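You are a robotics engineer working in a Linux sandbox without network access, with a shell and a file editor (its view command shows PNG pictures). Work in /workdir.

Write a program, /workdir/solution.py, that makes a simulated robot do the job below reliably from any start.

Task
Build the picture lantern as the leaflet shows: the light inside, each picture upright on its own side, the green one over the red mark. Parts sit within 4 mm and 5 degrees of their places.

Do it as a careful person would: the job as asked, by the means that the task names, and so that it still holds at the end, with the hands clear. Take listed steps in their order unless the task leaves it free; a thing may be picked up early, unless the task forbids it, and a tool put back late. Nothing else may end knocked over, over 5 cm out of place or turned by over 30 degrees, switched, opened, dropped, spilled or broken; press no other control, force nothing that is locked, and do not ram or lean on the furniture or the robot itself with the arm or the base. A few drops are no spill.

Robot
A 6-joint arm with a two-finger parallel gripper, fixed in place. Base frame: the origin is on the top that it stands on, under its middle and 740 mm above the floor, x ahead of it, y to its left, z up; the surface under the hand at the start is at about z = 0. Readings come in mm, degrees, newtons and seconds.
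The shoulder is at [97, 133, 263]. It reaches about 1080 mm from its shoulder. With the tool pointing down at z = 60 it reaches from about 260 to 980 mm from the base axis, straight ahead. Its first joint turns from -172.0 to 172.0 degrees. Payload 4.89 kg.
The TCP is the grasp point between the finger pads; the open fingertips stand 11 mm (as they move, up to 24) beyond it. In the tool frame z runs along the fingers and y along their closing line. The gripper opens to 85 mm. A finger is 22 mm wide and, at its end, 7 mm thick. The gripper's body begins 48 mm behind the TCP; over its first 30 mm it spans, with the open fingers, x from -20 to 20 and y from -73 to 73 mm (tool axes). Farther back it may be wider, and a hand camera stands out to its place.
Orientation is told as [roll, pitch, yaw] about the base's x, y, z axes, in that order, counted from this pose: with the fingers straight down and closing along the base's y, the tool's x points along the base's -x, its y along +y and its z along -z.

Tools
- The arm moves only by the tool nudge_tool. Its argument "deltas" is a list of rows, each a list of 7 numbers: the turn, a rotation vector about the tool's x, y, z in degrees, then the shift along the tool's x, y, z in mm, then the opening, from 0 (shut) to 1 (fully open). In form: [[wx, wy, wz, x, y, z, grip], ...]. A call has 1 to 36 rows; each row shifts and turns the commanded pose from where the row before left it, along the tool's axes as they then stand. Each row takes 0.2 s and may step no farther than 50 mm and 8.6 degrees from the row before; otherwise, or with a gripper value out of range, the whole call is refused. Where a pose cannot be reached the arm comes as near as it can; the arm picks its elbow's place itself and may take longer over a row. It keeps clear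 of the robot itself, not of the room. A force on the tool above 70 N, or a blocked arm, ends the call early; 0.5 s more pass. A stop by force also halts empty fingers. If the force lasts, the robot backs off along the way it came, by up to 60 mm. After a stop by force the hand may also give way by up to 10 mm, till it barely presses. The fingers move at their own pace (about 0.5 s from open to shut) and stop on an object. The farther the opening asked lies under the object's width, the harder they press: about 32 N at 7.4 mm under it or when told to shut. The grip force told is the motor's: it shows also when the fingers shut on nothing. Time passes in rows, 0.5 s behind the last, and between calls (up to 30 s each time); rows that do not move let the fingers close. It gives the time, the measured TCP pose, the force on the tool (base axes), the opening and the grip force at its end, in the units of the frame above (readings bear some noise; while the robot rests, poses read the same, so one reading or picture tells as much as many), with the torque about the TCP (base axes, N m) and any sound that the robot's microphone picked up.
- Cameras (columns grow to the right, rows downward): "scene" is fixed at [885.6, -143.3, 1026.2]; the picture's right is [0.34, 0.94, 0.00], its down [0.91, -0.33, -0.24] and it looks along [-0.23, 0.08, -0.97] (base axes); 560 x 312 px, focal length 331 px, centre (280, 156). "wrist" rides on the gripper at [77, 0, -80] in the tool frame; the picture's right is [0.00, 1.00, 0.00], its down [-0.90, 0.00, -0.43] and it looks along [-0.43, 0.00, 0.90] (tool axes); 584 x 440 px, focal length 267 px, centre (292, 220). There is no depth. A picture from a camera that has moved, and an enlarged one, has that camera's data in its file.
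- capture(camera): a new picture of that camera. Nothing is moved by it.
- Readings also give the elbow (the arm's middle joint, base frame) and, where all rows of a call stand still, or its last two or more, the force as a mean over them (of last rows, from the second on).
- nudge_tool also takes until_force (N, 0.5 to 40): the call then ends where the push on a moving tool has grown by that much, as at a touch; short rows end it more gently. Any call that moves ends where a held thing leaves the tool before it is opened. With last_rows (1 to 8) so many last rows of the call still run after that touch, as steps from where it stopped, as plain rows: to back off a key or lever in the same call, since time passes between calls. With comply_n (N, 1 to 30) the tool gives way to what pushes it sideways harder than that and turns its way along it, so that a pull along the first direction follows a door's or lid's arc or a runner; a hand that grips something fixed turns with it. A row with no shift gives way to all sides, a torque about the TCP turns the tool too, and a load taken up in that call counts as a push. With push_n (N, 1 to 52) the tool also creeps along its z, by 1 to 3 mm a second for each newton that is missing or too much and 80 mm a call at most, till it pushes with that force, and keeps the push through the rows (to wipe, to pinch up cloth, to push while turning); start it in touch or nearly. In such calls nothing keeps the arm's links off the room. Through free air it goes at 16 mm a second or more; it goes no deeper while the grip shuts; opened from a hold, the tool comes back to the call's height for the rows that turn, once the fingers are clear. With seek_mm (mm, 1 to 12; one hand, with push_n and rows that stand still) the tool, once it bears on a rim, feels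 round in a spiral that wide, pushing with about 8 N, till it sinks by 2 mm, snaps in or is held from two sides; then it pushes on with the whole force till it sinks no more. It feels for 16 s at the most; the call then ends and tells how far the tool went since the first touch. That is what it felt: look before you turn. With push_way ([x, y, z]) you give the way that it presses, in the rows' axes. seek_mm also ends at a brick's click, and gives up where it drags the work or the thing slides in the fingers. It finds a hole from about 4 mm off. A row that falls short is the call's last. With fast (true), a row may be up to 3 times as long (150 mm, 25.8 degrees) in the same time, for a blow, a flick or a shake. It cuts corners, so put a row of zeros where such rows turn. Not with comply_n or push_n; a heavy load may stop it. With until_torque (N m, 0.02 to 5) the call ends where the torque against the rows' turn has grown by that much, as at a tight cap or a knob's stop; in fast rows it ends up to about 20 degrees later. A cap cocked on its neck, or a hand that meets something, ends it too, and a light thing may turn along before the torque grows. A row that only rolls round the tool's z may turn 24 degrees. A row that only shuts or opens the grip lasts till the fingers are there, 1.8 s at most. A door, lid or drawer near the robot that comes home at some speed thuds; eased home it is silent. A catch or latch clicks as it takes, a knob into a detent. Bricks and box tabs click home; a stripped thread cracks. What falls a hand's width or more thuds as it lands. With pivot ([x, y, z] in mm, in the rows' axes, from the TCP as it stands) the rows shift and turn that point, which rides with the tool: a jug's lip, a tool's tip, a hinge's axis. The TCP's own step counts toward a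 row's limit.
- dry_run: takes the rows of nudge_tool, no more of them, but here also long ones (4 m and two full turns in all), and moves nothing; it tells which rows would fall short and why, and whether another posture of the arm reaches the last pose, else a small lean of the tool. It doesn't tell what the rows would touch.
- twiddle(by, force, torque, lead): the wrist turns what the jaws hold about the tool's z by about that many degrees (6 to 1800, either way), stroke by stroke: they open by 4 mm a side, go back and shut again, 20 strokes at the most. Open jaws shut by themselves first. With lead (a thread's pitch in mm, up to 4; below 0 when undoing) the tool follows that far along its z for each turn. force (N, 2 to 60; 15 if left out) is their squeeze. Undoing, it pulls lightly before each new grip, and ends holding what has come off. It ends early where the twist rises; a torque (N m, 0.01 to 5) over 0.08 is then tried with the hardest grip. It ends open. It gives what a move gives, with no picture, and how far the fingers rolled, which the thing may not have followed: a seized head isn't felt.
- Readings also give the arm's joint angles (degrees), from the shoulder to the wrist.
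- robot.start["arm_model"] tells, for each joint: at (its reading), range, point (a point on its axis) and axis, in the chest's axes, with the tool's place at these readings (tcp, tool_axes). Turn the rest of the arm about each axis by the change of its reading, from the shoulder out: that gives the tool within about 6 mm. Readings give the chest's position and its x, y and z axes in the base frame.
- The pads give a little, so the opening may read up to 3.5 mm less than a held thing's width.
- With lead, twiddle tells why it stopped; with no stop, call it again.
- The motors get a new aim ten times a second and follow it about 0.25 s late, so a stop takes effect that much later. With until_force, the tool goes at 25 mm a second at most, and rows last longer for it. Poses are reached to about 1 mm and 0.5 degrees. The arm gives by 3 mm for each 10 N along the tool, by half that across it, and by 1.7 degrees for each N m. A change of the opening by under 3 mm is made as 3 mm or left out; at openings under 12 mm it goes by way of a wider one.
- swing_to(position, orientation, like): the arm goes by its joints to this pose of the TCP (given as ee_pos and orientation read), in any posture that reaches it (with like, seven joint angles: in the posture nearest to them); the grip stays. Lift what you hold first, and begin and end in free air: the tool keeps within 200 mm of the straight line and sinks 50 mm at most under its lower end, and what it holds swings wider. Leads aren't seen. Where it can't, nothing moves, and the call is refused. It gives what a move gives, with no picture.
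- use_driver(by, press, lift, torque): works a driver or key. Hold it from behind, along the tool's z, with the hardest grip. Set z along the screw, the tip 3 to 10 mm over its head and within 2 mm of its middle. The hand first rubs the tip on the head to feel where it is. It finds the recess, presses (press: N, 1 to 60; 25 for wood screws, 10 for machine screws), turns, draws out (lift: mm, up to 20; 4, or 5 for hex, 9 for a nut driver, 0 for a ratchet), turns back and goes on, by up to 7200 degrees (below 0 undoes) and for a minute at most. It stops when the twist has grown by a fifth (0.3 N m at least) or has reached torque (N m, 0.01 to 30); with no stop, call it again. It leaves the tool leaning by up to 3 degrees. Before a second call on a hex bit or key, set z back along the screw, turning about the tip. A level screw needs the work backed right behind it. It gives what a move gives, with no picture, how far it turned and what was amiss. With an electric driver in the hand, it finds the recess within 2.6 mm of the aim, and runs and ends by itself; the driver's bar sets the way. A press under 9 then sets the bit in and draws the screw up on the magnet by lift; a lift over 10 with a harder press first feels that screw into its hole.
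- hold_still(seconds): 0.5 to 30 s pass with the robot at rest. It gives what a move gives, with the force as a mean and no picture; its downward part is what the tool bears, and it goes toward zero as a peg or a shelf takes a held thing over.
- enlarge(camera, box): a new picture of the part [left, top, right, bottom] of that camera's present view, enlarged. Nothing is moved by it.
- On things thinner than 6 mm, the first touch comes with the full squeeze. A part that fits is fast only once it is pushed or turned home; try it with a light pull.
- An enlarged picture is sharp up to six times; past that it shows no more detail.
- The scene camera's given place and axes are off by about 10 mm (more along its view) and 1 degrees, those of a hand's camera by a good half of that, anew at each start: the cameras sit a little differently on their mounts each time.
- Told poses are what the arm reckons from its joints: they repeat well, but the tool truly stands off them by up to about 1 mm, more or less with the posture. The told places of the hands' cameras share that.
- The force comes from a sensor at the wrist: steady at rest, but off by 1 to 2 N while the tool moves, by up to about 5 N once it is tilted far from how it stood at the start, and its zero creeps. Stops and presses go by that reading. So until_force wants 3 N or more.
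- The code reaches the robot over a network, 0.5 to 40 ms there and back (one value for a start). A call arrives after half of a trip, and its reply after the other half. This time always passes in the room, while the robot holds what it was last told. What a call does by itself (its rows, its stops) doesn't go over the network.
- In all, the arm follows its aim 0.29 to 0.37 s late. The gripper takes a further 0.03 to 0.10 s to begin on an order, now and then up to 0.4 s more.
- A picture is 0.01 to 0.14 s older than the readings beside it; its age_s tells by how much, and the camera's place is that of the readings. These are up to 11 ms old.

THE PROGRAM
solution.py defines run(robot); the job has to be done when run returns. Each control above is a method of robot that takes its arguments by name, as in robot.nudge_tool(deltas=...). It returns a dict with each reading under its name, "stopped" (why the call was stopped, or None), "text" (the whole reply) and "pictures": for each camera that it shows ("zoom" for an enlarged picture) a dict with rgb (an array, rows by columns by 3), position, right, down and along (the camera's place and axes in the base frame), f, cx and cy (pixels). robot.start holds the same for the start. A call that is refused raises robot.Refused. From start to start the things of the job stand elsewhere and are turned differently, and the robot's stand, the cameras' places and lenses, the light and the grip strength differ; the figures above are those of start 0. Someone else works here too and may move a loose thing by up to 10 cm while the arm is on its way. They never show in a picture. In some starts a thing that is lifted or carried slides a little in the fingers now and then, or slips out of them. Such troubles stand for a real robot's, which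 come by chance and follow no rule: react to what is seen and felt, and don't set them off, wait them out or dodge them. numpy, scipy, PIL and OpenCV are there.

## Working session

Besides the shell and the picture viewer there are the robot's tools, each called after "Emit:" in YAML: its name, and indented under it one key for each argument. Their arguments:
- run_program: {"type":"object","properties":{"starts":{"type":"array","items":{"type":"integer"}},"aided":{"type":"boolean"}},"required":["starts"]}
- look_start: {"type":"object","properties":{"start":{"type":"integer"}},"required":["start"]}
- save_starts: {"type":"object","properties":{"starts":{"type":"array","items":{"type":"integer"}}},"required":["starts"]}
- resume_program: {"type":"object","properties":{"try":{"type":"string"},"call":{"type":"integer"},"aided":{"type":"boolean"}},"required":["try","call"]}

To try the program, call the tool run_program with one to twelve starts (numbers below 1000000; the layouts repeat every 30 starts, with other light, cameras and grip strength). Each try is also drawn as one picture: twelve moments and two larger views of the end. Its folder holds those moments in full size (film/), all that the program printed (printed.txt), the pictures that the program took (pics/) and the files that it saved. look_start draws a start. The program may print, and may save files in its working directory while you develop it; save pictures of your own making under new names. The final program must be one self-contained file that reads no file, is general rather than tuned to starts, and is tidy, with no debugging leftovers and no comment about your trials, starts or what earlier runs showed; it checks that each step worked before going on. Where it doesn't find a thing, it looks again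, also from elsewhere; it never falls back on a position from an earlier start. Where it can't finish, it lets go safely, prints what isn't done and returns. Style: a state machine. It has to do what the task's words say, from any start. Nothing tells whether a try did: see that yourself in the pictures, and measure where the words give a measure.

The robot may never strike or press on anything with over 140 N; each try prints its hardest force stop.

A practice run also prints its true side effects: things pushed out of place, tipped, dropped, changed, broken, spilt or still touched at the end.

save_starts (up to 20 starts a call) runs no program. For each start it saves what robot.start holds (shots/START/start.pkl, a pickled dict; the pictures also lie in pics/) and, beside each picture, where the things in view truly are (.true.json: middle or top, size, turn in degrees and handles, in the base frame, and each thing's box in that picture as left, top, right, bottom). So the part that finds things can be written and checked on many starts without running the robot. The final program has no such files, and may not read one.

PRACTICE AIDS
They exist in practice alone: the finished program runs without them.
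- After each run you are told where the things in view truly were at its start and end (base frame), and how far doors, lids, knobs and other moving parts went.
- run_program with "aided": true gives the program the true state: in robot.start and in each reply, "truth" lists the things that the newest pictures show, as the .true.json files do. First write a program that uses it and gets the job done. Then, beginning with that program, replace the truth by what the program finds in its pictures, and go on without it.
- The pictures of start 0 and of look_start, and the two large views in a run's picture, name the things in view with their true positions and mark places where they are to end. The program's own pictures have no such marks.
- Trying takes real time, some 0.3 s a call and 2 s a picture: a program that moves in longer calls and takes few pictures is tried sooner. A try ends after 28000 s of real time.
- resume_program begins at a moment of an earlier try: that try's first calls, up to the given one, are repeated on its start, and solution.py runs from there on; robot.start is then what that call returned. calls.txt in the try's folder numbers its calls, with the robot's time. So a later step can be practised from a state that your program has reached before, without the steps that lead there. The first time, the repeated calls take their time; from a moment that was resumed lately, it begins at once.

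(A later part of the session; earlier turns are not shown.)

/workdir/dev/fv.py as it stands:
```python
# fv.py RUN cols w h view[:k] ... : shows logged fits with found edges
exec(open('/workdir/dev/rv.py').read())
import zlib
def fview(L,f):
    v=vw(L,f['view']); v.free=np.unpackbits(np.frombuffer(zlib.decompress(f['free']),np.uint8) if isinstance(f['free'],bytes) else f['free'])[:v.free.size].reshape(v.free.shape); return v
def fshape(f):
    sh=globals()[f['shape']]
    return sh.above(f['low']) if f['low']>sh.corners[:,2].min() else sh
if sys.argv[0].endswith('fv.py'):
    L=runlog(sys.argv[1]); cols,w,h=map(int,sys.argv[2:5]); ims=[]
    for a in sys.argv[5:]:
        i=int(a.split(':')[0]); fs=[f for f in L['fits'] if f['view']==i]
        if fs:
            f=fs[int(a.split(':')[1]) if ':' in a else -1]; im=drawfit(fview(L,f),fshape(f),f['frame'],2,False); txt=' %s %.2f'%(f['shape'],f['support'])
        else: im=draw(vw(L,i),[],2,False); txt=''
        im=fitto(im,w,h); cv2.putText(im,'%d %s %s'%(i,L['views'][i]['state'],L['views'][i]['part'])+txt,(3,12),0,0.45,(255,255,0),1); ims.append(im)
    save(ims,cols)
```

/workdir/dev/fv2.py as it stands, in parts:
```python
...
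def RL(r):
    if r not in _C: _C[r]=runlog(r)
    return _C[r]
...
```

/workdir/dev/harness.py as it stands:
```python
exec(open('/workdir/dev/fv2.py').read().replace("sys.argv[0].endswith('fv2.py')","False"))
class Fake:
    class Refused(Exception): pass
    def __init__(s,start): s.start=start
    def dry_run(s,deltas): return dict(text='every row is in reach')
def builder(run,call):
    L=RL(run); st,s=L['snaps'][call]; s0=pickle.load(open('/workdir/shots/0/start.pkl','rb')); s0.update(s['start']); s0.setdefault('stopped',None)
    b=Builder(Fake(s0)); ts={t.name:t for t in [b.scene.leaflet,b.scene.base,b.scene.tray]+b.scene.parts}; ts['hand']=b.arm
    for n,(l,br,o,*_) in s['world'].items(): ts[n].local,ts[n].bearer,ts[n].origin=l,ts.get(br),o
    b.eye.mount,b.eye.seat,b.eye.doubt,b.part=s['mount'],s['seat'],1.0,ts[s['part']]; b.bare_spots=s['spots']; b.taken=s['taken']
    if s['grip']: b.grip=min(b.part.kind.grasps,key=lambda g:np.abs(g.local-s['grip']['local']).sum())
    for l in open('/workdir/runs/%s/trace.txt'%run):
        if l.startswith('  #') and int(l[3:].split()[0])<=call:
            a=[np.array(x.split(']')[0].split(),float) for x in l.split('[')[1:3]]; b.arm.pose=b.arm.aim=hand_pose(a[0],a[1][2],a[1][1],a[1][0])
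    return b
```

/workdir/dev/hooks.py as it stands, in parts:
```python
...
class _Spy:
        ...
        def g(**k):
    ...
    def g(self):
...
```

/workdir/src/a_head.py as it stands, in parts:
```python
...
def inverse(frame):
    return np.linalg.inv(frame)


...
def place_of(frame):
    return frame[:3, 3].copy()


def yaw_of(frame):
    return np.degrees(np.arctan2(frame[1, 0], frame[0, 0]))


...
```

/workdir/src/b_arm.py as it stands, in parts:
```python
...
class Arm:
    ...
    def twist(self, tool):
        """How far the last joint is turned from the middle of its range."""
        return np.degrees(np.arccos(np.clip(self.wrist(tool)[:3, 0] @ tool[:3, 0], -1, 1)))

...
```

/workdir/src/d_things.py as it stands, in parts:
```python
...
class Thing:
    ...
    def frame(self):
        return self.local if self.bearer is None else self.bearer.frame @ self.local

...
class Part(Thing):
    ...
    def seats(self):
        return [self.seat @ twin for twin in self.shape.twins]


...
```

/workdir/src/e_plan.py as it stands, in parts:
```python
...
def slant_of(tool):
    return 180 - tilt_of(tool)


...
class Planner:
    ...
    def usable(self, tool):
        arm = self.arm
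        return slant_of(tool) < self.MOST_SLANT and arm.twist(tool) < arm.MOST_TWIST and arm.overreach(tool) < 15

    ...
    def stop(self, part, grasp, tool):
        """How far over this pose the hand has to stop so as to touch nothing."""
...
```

View /workdir/dev/m.png

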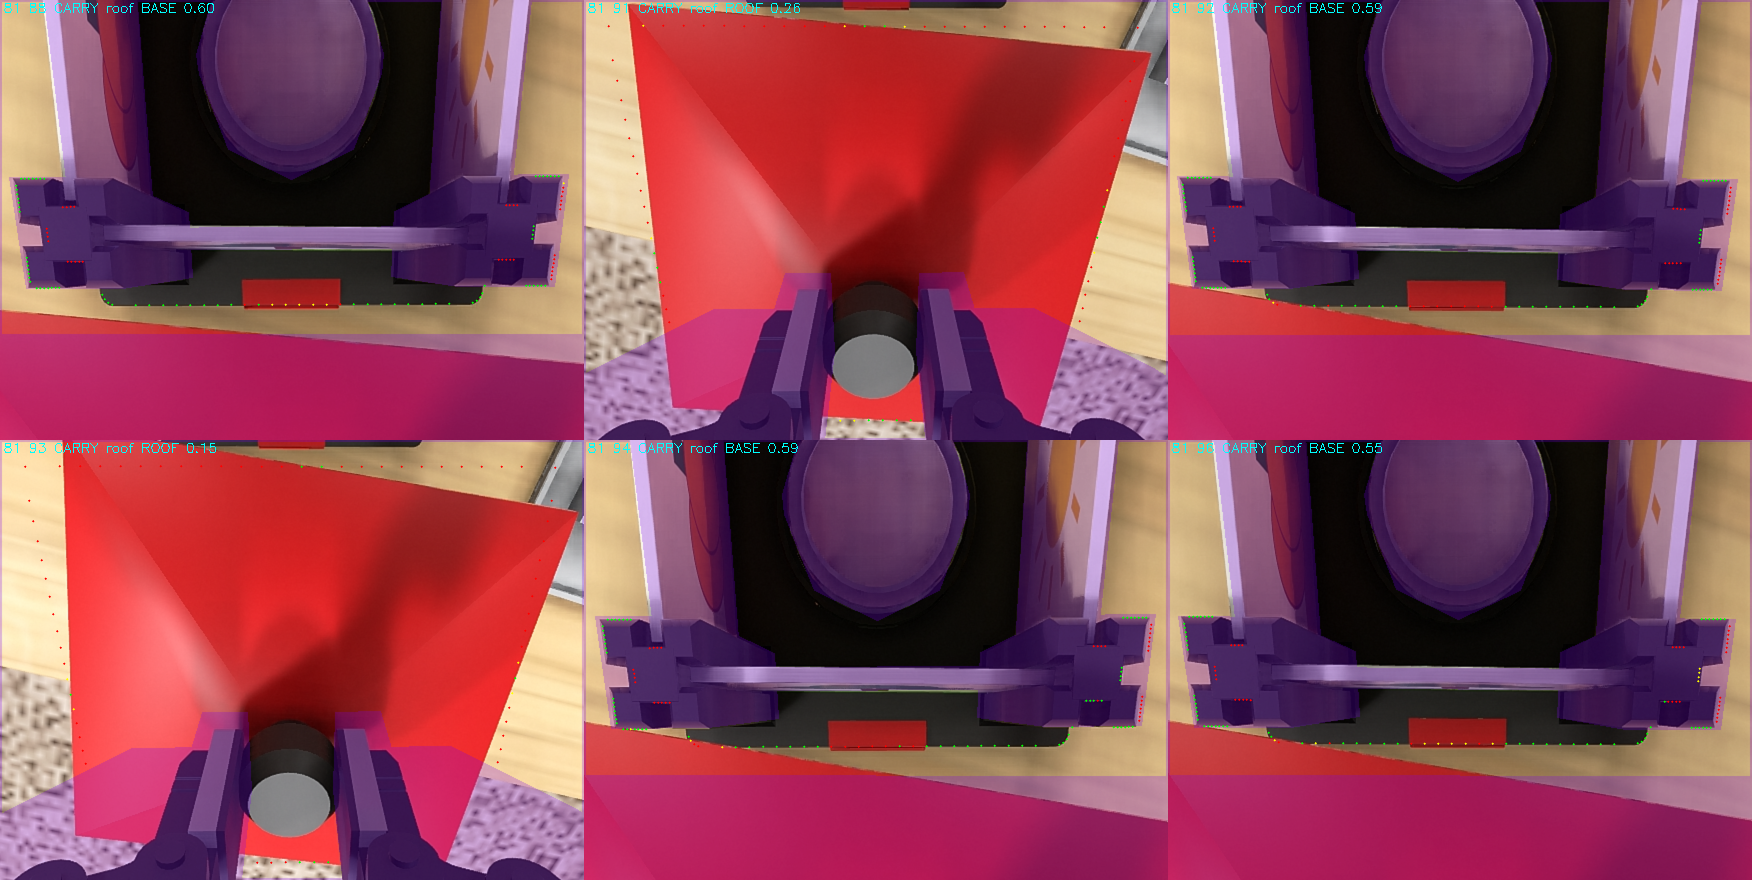

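```bash
cd /workdir && grep -A22 -m1 '^APPROACH yellow picture call 2[4-9]' runs/019_start72/trace.txt | cut -c1-200; grep -A14 -m1 '^CARRY yellow picture call 2[5-9]' runs/019_start72/trace.txt | cut -c1-200; echo; grep -A42 -m1 '^SEARCH blue' runs/019_start74/trace.txt | grep -v merits| tail -32 | cut -c1-200; python3 - <<'EOF'
exec(open('/workdir/dev/harness.py').read())
for r in ('019_start72','019_start74'):
    L=RL(r); print([(i,v['state'][:2]) for i,v in enumerate(L['views'])][-28:])
EOF
```

```text
APPROACH yellow picture call 255
  #257 15 rows  [772.4 218.9 173.9] [ 0.2 -3.1 -6.5] F [-0.1 -0.2 -0.3] op 85.2 t 430  
    fit v62 PANEL seen 0.92 sup 0.97 mer 0.89 d [ 0.3 -0.1  0.1 -0.2  0.1 -0.2] at [713.5 225.8   6.7] yaw 83.3 tilt 57.0
      merits 0.89 0.89
  #259 5 rows 8 [772.4 217.8 125.6] [ 0.2 -3.  -6.6] F [0.  0.5 0.5] op 85.2 t 433  
    fit v63 PANEL seen 0.91 sup 0.92 mer 0.73 d [ 0.2  0.1  0.5 -0.1  0.3  0. ] at [713.6 225.8   7.4] yaw 83.3 tilt 57.4
      merits 0.73 0.73
  grip [ 0.  16.9 81.9] slant in part 60 slant 3 twist 13
GRASP yellow picture call 260
  #261 2 rows  [772.3 219.1 124.6] [-0.4 -2.6 -6.5] F [-0.3 -0.1  0. ] op 85.2 t 434  
  #262 10 rows 6 [773.7 219.1  77.5] [-0.4 -2.6 -6.5] F [ 0.3 -0.4 -0.1] op 85.2 t 437  
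  #263 14 rows 4 [773.2 219.1  61.2] [-0.4 -2.6 -6.5] F [-0.2  0.   0.2] op 85.2 t 440  
  #264 2 rows  [773.  219.2  63.3] [-0.4 -2.6 -6.5] F [-0.2 -0.1 -0.5] op 85.2 t 441  
  #265 1 rows  [773.  219.2  63.4] [-0.4 -2.7 -6.5] F [-0.4  0.   0.1] op 78.0 t 443  
  #266 5 rows  [773.4 218.9  88.6] [-0.4 -2.7 -6.5] F [-0.1 -0.2 -0.8] op 78.0 t 444  
CARRY yellow picture call 266
  #268 19 rows  [577.8 141.4 229.8] [ 0.1 -0.3 71.5] F [ 0.7 -0.2 -0.2] op 78.0 t 449  
    fit v64 BASE seen 0.12 sup 0.67 mer 0.63 d [ 0.  -0.   0.   0.   0.   0.2] at [547.8  48.5   0. ] yaw 72.3 tilt 0.0
    fit v65 BASE seen 0.22 sup 0.12 mer 0.09 d [-0.3  2.6  0.   0.   0.   1. ] at [533.2  31.2   0. ] yaw 71.0 tilt 0.0
    fit v65 BASE seen 0.21 sup 0.33 mer 0.19 d [6.1 7.7 0.  0.  0.  0.1] at [560.3  44.7   0. ] yaw 72.1 tilt 0.0
    fit v65 BASE seen 0.15 sup 0.14 mer 0.08 d [-1.2 -3.1  0.   0.   0.   0.1] at [538.8  53.2   0. ] yaw 88.1 tilt 0.0
  !! Trouble('the base is not in sight')
RECOVER yellow picture call 270
CARRY yellow picture call 266
  #268 19 rows  [577.8 141.4 229.8] [ 0.1 -0.3 71.5] F [ 0.7 -0.2 -0.2] op 78.0 t 449  
    fit v64 BASE seen 0.12 sup 0.67 mer 0.63 d [ 0.  -0.   0.   0.   0.   0.2] at [547.8  48.5   0. ] yaw 72.3 tilt 0.0
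    fit v65 BASE seen 0.22 sup 0.12 mer 0.09 d [-0.3  2.6  0.   0.   0.   1. ] at [533.2  31.2   0. ] yaw 71.0 tilt 0.0
    fit v65 BASE seen 0.21 sup 0.33 mer 0.19 d [6.1 7.7 0.  0.  0.  0.1] at [560.3  44.7   0. ] yaw 72.1 tilt 0.0
    fit v65 BASE seen 0.15 sup 0.14 mer 0.08 d [-1.2 -3.1  0.   0.   0.   0.1] at [538.8  53.2   0. ] yaw 88.1 tilt 0.0
  !! Trouble('the base is not in sight')
RECOVER yellow picture call 270
CARRY yellow picture call 270
  #272 2 rows  [577.9 141.4 230.8] [ 0.1 -0.3 72. ] F [ 0.4  0.2 -0.8] op 78.0 t 450  
    fit v66 BASE seen 0.11 sup 0.70 mer 0.65 d [-0.1 -0.   0.   0.   0.   0.2] at [547.7  48.4   0. ] yaw 72.3 tilt 0.0
    fit v67 BASE seen 0.23 sup 0.10 mer 0.08 d [-0.1  2.8  0.   0.   0.   0.4] at [533.1  31.4   0. ] yaw 70.4 tilt 0.0
    fit v67 BASE seen 0.21 sup 0.31 mer 0.17 d [5.8 7.8 0.  0.  0.  0. ] at [560.1  44.5   0. ] yaw 72.0 tilt 0.0
    fit v67 BASE seen 0.15 sup 0.16 mer 0.10 d [-0.5 -3.1  0.   0.   0.   0.1] at [538.9  53.9   0. ] yaw 88.2 tilt 0.0
  !! Trouble('the base is not in sight')

    fit v46 BASE seen 0.63 sup 0.82 mer 0.68 d [-0.7  1.2  0.   0.   0.   0. ] at [612.9  17.7   0. ] yaw 23.7 tilt 0.0
    fit v46 TRAY seen 0.76 sup 0.95 mer 0.90 d [-0.5  0.1  0.   0.   0.  -0. ] at [815.2 222.8   0. ] yaw 45.7 tilt 0.0
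  #191 12 rows  [813.8 325.5 409.4] [  -0.4   -0.2 -100.7] F [-0.1 -0.2  0.3] op 85.3 t 331  
  #194 17 rows  [741.1 246.6 409.1] [0.3 0.2 8.9] F [0.3 0.  0.2] op 85.3 t 335  
  #197 17 rows  [847.8 193.6 409. ] [  0.1   0.  119.1] F [ 0.  -0.3  0.3] op 85.3 t 339  
    fit v47 PANEL seen 0.70 sup 0.98 mer 1.78 d [ 0.2 -1.3  0.1  2.3 -0.6  1.5] at [842.1 280.9  16.4] yaw -134.5 tilt 33.2
    fit v47 PANEL seen 0.70 sup 0.98 mer 1.78 d [ 0.2 -1.3  0.1  2.3 -0.6  1.5] at [842.1 280.9  16.4] yaw -134.5 tilt 33.2
    fit v47 PANEL seen 0.69 sup 0.98 mer 1.79 d [-1.8 -2.  -0.3  3.4  0.3  1.8] at [842.1 280.9  16.4] yaw -134.5 tilt 33.1
    fit v47 PANEL seen 0.69 sup 0.98 mer 1.79 d [-1.8 -2.  -0.3  3.4  0.3  1.8] at [842.1 280.9  16.4] yaw -134.5 tilt 33.1
  #200 9 rows  [830.2 291.5 198.6] [ -0.1   0.  121.9] F [ 0.  -0.1  0.2] op 85.3 t 346  
  #203 17 rows  [817.9 298.8 198.9] [-0.1  0.  11.9] F [ 0.2 -0.1  0.2] op 85.3 t 350  
  #206 17 rows  [827.7 307.9 198.7] [ -0.2   0.  -97.8] F [-0.3 -1.1  0. ] op 85.3 t 355  
    fit v50 PANEL seen 0.75 sup 0.96 mer 1.85 d [-0.2 -0.8  0.4  0.3  0.   0.6] at [841.7 281.   17.8] yaw -134.5 tilt 33.2
    fit v50 PANEL seen 0.75 sup 0.96 mer 1.85 d [-0.2 -0.8  0.4  0.3  0.   0.6] at [841.7 281.   17.8] yaw -134.5 tilt 33.2
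    fit v50 PANEL seen 0.75 sup 0.96 mer 1.85 d [-0.2 -0.8  0.4  0.3  0.   0.6] at [841.7 281.   17.8] yaw -134.5 tilt 33.2
    fit v50 PANEL seen 0.75 sup 0.96 mer 1.85 d [-0.2 -0.8  0.4  0.3  0.   0.6] at [841.7 281.   17.8] yaw -134.5 tilt 33.2
  found [825.3 299.4  55.5] axis [-0.36, 0.41, 0.84] spots 27 truth [[824.0, 300.0, 55.0]]
APPROACH blue picture call 207
  #209 10 rows  [831.6 301.1 174.6] [ -2.5  -3.  -44.3] F [-0.2 -0.4  0.2] op 85.3 t 363  
    fit v53 PANEL seen 0.69 sup 1.00 mer 0.99 d [-0.3  0.1 -0.2 -0.1 -0.   0.1] at [841.4 281.1  17.7] yaw -134.5 tilt 33.3
  grip [ 0.  15.9 62.9] slant in part 30 slant 4 twist 58
GRASP blue picture call 210
  #211 2 rows  [831.6 301.  174.6] [ -2.5  -3.  -44.3] F [-0.2 -0.3  0.4] op 85.3 t 364  
  #212 17 rows 6 [828.3 298.6  91.7] [ -2.5  -3.  -44.3] F [ 0.  -0.1  0.2] op 85.3 t 368  
  #213 15 rows 4 [828.5 297.8  73.5] [ -2.6  -3.  -44.3] F [0.1 0.2 0.3] op 85.3 t 372  
  #214 2 rows  [828.4 298.   75.5] [ -2.5  -3.  -44.3] F [-0.1  0.   0.2] op 85.3 t 373  
  #215 1 rows  [828.4 298.3  75.9] [ -2.7  -3.1 -44.3] F [ 0.2  0.  -0.5] op 78.0 t 375  
  #216 5 rows  [828.5 298.4 100.9] [ -2.7  -3.1 -44.3] F [ 0.   0.1 -1.1] op 78.0 t 376  
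CARRY blue picture call 216
  in hand [-18.1   0.   59.4] tilt 30.1
LAY_DOWN blue picture call 216
  !! Trouble('there is no room to lay it down')
[(51, 'CA'), (52, 'CA'), (53, 'CH'), (54, 'AP'), (55, 'SE'), (56, 'SE'), (57, 'SE'), (58, 'SE'), (59, 'SE'), (60, 'SE'), (61, 'SE'), (62, 'AP'), (63, 'AP'), (64, 'CA'), (65, 'CA'), (66, 'CA'), (67, 'CA'), (68, 'CA'), (69, 'CA'), (70, 'CA'), (71, 'CA'), (72, 'CA'), (73, 'CA'), (74, 'CA'), (75, 'CA'), (76, 'CA'), (77, 'CA'), (78, 'RE')]
[(27, 'SE'), (28, 'SE'), (29, 'AP'), (30, 'CA'), (31, 'CA'), (32, 'CH'), (33, 'AP'), (34, 'CA'), (35, 'CA'), (36, 'CH'), (37, 'AP'), (38, 'CA'), (39, 'CA'), (40, 'CH'), (41, 'AP'), (42, 'CA'), (43, 'CA'), (44, 'CH'), (45, 'AP'), (46, 'SE'), (47, 'SE'), (48, 'SE'), (49, 'SE'), (50, 'SE'), (51, 'SE'), (52, 'SE'), (53, 'AP'), (54, 'RE')]
```

```bash
cd /workdir && python3 dev/fv2.py 3 584 440 019_start72:63 019_start72:64 019_start72:65:n 019_start74:46 019_start74:51:n 019_start74:53; cat > dev/t26.py <<'EOF'
exec(open('/workdir/dev/harness.py').read())
b=builder('019_start74',216); P=b.plan; part=b.part; g=b.grip
print(place_of(g.local),slant_of(g.local),g.grounded,[np.round(s[:2]).tolist() for s in b.bare_spots])
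print('base',place_of(b.scene.base.frame),yaw_of(b.scene.base.frame))
for e in part.kind.grasps:
    if e.grounded:
        s=P.seats(part,e,inverse(e.local))
        if s: print(place_of(e.local),round(slant_of(e.local)),[(round(x[0]),round(x[2])) for x in s])
for seat in part.seats():
    tool=b.scene.base.frame@seat@inverse(part.local); print(P.usable(tool),b.arm.twist(tool),P.stop(part,g,tool))
EOF
python3 dev/t26.py
```

```text
[ 0.   15.88 62.87] 30.0 True [[254.0, -343.0], [254.0, -103.0], [254.0, -73.0], [254.0, -43.0], [284.0, -343.0], [284.0, -73.0], [284.0, -43.0], [284.0, -13.0], [314.0, -13.0], [554.0, -283.0], [584.0, -253.0], [614.0, -223.0], [614.0, -193.0], [644.0, -193.0], [644.0, -163.0], [674.0, -163.0], [674.0, -133.0], [704.0, -133.0], [794.0, -43.0], [794.0, -13.0], [824.0, -13.0], [854.0, 17.0], [884.0, 47.0], [914.0, 77.0], [944.0, 107.0], [974.0, 137.0], [974.0, 377.0]]
base [613.96  16.91   0.  ] 23.706349745967177
[ -0.   -15.88  80.87] 30 [(5, 35), (7, 35)]
[ -0.   -16.97  78.69] 45 [(8, 38)]
[ -0.   -16.87  75.85] 60 [(10, 44)]
[ 0.   15.88 80.87] 30 [(5, 35), (6, 35)]
[ 0.   16.97 78.69] 45 [(6, 38)]
[ 0.   16.87 75.85] 60 [(8, 44)]
[ 0.   15.88 80.87] 30 [(5, 35), (7, 35)]
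[ 0.   16.97 78.69] 45 [(8, 38)]
[ 0.   16.87 75.85] 60 [(10, 44)]
[ -0.   -15.88  80.87] 30 [(5, 35), (6, 35)]
[ -0.   -16.97  78.69] 45 [(6, 38)]
[ -0.   -16.87  75.85] 60 [(8, 44)]
[ -0.   -15.88  86.87] 30 [(5, 30), (6, 30)]
[ -0.   -16.97  84.69] 45 [(7, 31)]
[ -0.   -16.87  81.85] 60 [(9, 37)]
[ 0.   15.88 86.87] 30 [(4, 30), (6, 30)]
[ 0.   16.97 84.69] 45 [(5, 31)]
[ 0.   16.87 81.85] 60 [(7, 37)]
[ 0.   15.88 86.87] 30 [(5, 30), (6, 30)]
[ 0.   16.97 84.69] 45 [(7, 31)]
[ 0.   16.87 81.85] 60 [(9, 37)]
[ -0.   -15.88  86.87] 30 [(4, 30), (6, 30)]
[ -0.   -16.97  84.69] 45 [(5, 31)]
[ -0.   -16.87  81.85] 60 [(7, 37)]
[ -0.   -15.88  74.87] 30 [(6, 40), (7, 40)]
[ -0.   -16.97  72.69] 45 [(8, 44)]
[ -0.   -16.87  69.85] 60 [(11, 50)]
[ 0.   15.88 74.87] 30 [(5, 40), (7, 40)]
[ 0.   16.97 72.69] 45 [(7, 44)]
[ 0.   16.87 69.85] 60 [(8, 50)]
[ 0.   15.88 74.87] 30 [(6, 40), (7, 40)]
[ 0.   16.97 72.69] 45 [(8, 44)]
[ 0.   16.87 69.85] 60 [(11, 50)]
[ -0.   -15.88  74.87] 30 [(5, 40), (7, 40)]
[ -0.   -16.97  72.69] 45 [(7, 44)]
[ -0.   -16.87  69.85] 60 [(8, 50)]
[ -0.   -15.88  68.87] 30 [(7, 47), (8, 47)]
[ -0.   -16.97  66.69] 45 [(9, 50)]
[ -0.   -16.87  63.85] 60 [(11, 55)]
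[ 0.   15.88 68.87] 30 [(6, 47), (7, 47)]
[ 0.   16.97 66.69] 45 [(7, 50)]
[ 0.   16.87 63.85] 60 [(9, 55)]
[ 0.   15.88 68.87] 30 [(7, 47), (8, 47)]
[ 0.   16.97 66.69] 45 [(9, 50)]
[ 0.   16.87 63.85] 60 [(11, 55)]
[ -0.   -15.88  68.87] 30 [(6, 47), (7, 47)]
[ -0.   -16.97  66.69] 45 [(7, 50)]
[ -0.   -16.87  63.85] 60 [(9, 55)]
[ -0.   -15.88  62.87] 30 [(7, 52), (8, 52)]
[ 0.   15.88 62.87] 30 [(7, 52), (8, 52)]
[ 0.   15.88 62.87] 30 [(7, 52), (8, 52)]
[ -0.   -15.88  62.87] 30 [(7, 52), (8, 52)]
True 42.7238666082009 56.02341497889002
True 110.66455730724388 56.023414978890045
```

View /workdir/dev/m.png

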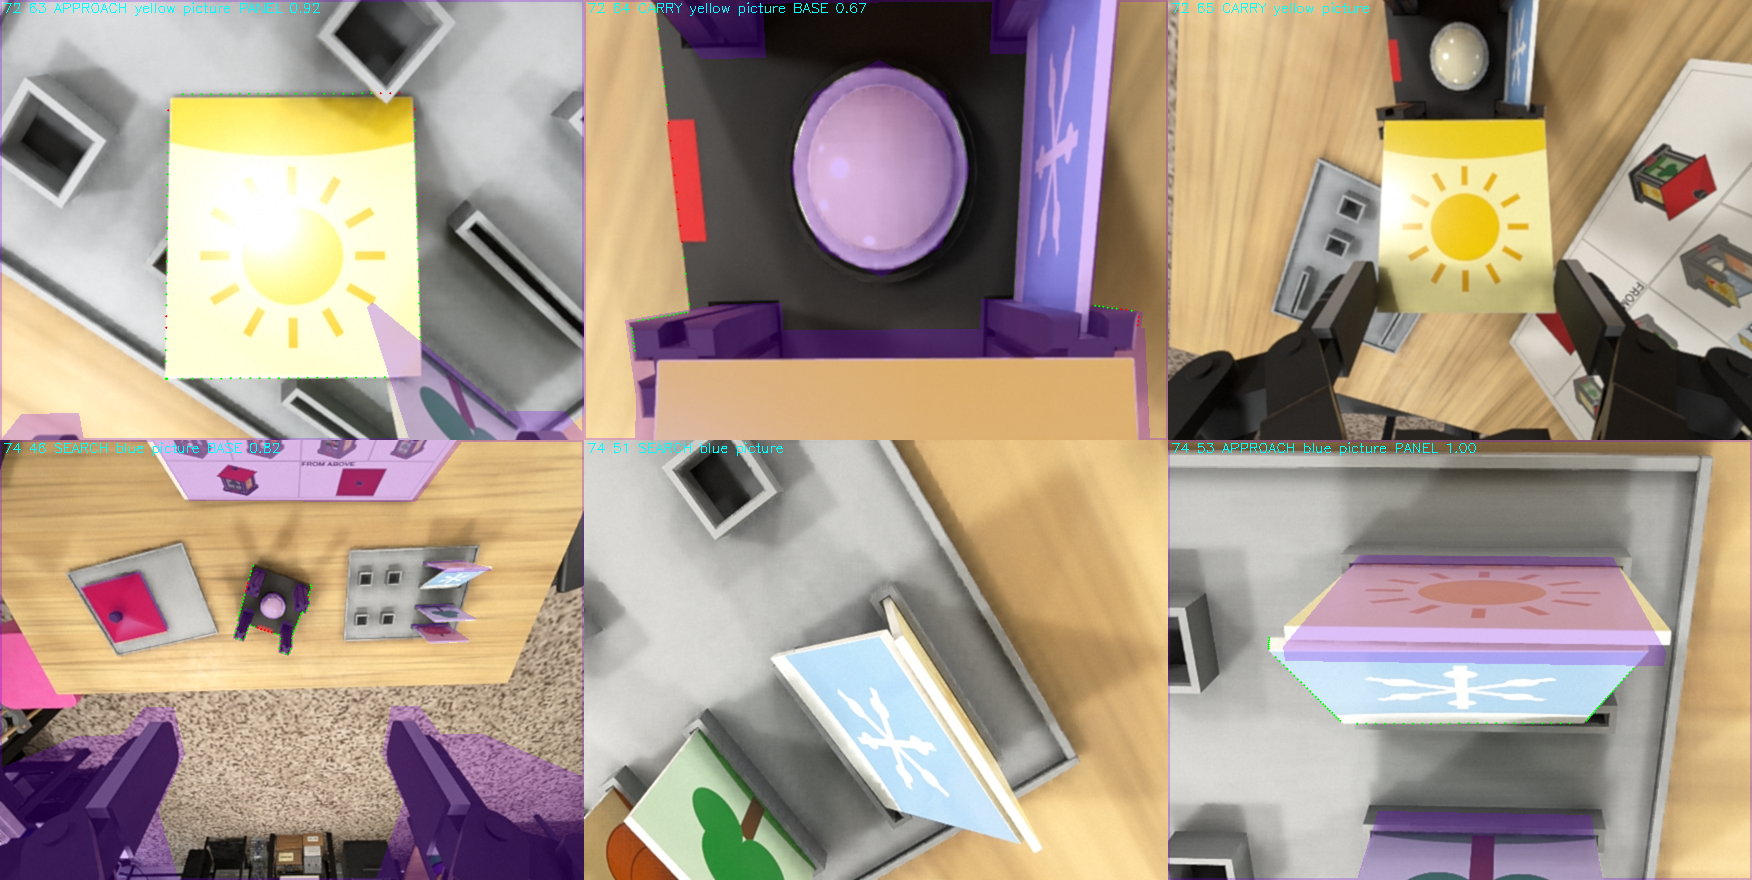

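```bash
cd /workdir && grep -A42 -m1 '^APPROACH post 1 call 13' runs/019_start77/trace.txt | grep -v merits | cut -c1-200; python3 dev/fv2.py 3 584 440 019_start77:40 019_start77:41 019_start77:42 019_start77:43 019_start77:46:n 019_start77:47:n
```

```text
APPROACH post 1 call 138
  #140 24 rows  [725.3 133.8 174.5] [  3.6 -19.1  44.8] F [-0.7  0.6  1.2] op 35.9 t 247  
    fit v40 POST seen 0.61 sup 0.85 mer 0.74 d [0.6 0.6 0.3 0.1 0.  0.2] at [706.8 127.3  15.6] yaw -132.0 tilt 26.0
  grip [16.9 -0.  77.1] slant in part 45 slant 19 twist 50
GRASP post 1 call 141
  #142 2 rows  [726.1 134.7 174.6] [  3.6 -19.1  45.3] F [-0.4  0.6  1.3] op 35.9 t 248  
  #143 15 rows 6 [722.  136.8 104.1] [  3.6 -19.   45.3] F [-0.7  0.   1.4] op 35.9 t 251  
  #144 15 rows 4 [722.4 137.9  87.6] [  3.6 -19.1  45.3] F [0.  0.8 1.6] op 35.9 t 255  
  #145 2 rows  [722.4 137.7  88.7] [  3.6 -19.1  45.3] F [-0.6  0.7  1.4] op 36.4 t 256  
  #146 1 rows  [722.4 137.7  88.9] [  3.6 -19.1  45.3] F [-0.6  0.9  2.2] op 20.0 t 257  
  #147 5 rows  [722.1 137.9 113.7] [  3.6 -19.   45.3] F [-1.   0.5  0.2] op 20.0 t 259  
CARRY post 1 call 147
  #149 12 rows  [590.9 133.6 228.1] [-0.1  0.2 61.1] F [ 0.2  0.7 -0.4] op 20.0 t 262  
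    fit v41 BASE seen 0.67 sup 0.89 mer 0.86 d [-0.   0.2  0.   0.   0.  -0. ] at [583.8  26.7   0. ] yaw 61.1 tilt 0.0
    fit v42 POST seen 0.77 sup 0.97 mer 0.83 d [ 0.3  1.5  2.   0.3 -1.4 -0.6] at [569.8  95.  150.5] yaw -118.7 tilt 43.8
  in hand [43.7 -0.1 77.8] tilt 43.6
SEAT post 1 call 151
  #152 11 rows  [512.4 -10.3 228.5] [  0.7 -43.7  60.2] F [-1.3  0.6  1.1] op 20.0 t 265  
  #153 11 rows 6 [511.9 -10.6 127.4] [  0.7 -43.7  60.2] F [-1.5  0.4  1.4] op 20.0 t 269  
  #154 3 rows 6 [512.  -10.6 118.3] [  0.7 -43.7  60.2] F [-0.8  0.7  1.6] op 20.0 t 270  
  #155 5 rows 6 [512.5 -10.7 109.4] [  0.7 -43.5  60.3] F [-2.4 -1.5  2.9] op 20.0 t 272  
  #156 8 rows 9 [513.3 -10.3  94.4] [  0.7 -43.7  60.6] F [-0.9  0.4  1.3] op 20.0 t 274 stopped in row 8: the force on the tool changed by as much as was asked; the commanded pose now lies on the row
  #157 1 rows  [513.3 -10.3  94.4] [  0.7 -43.7  60.6] F [-1.1  0.   1.7] op 35.9 t 275  
  #158 5 rows  [513.1 -10.3 129.8] [  0.7 -43.7  60.6] F [-1.2  0.1  0.6] op 35.9 t 277  
  #159 4 rows  [512.9 -10.5 176.4] [  0.7 -43.7  60.6] F [-1.4  0.3  0.6] op 35.9 t 278  
CHECK post 1 call 159
  #160 8 rows  [512.5 -10.5 176.6] [ 0.1  0.1 60.1] F [ 0.   1.  -0.2] op 35.9 t 280  
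    fit v43 POST seen 1.00 sup 0.38 mer 0.30 d [ 0.1  1.5  1.1  1.1  0.3 -0.3] at [521.4   9.9   7.1] yaw 60.8 tilt 1.2
SEARCH post 1 call 161
  #163 27 rows  [458.9  80.1 513.3] [  0.   -3.9 -54.1] F [-0.5  1.   0. ] op 85.3 t 286  
    fit v44 BASE seen 1.00 sup 0.82 mer 0.76 d [0.3 0.4 0.  0.  0.  0.1] at [583.6  27.1   0. ] yaw 61.2 tilt 0.0
    fit v44 TRAY seen 0.58 sup 1.00 mer 0.97 d [ 1.6  0.9  0.   0.   0.  -0.2] at [740.2 229.6   0. ] yaw 47.2 tilt 0.0
  #166 12 rows  [564.1  67.9 409. ] [   0.1   -0.2 -125.6] F [-0.3  0.   0.3] op 85.3 t 289  
  #169 17 rows  [453.1  27.9 409.6] [  0.   -0.1 -15.9] F [-0.1  0.8  0.5] op 85.3 t 294  
  #172 17 rows  [528.5 -61.9 409. ] [ 0.   0.1 94.3] F [-0.9  0.8  0.2] op 85.3 t 298  
    fit v45 POST seen 0.99 sup 0.64 mer 1.03 d [-2.6 -7.   1.1  1.9  0.8 11.1] at [558.   97.8  22.7] yaw 61.2 tilt 89.5
    fit v45 POST seen 0.99 sup 0.66 mer 1.07 d [-0.8 -0.2 -1.2  0.1  1.1 -4.9] at [558.3  97.6  22.3] yaw 61.0 tilt 89.9
    fit v45 POST seen 0.99 sup 0.66 mer 1.07 d [-0.8 -0.2 -1.2  0.1  1.1 -4.9] at [558.3  97.6  22.3] yaw 61.0 tilt 89.9
```

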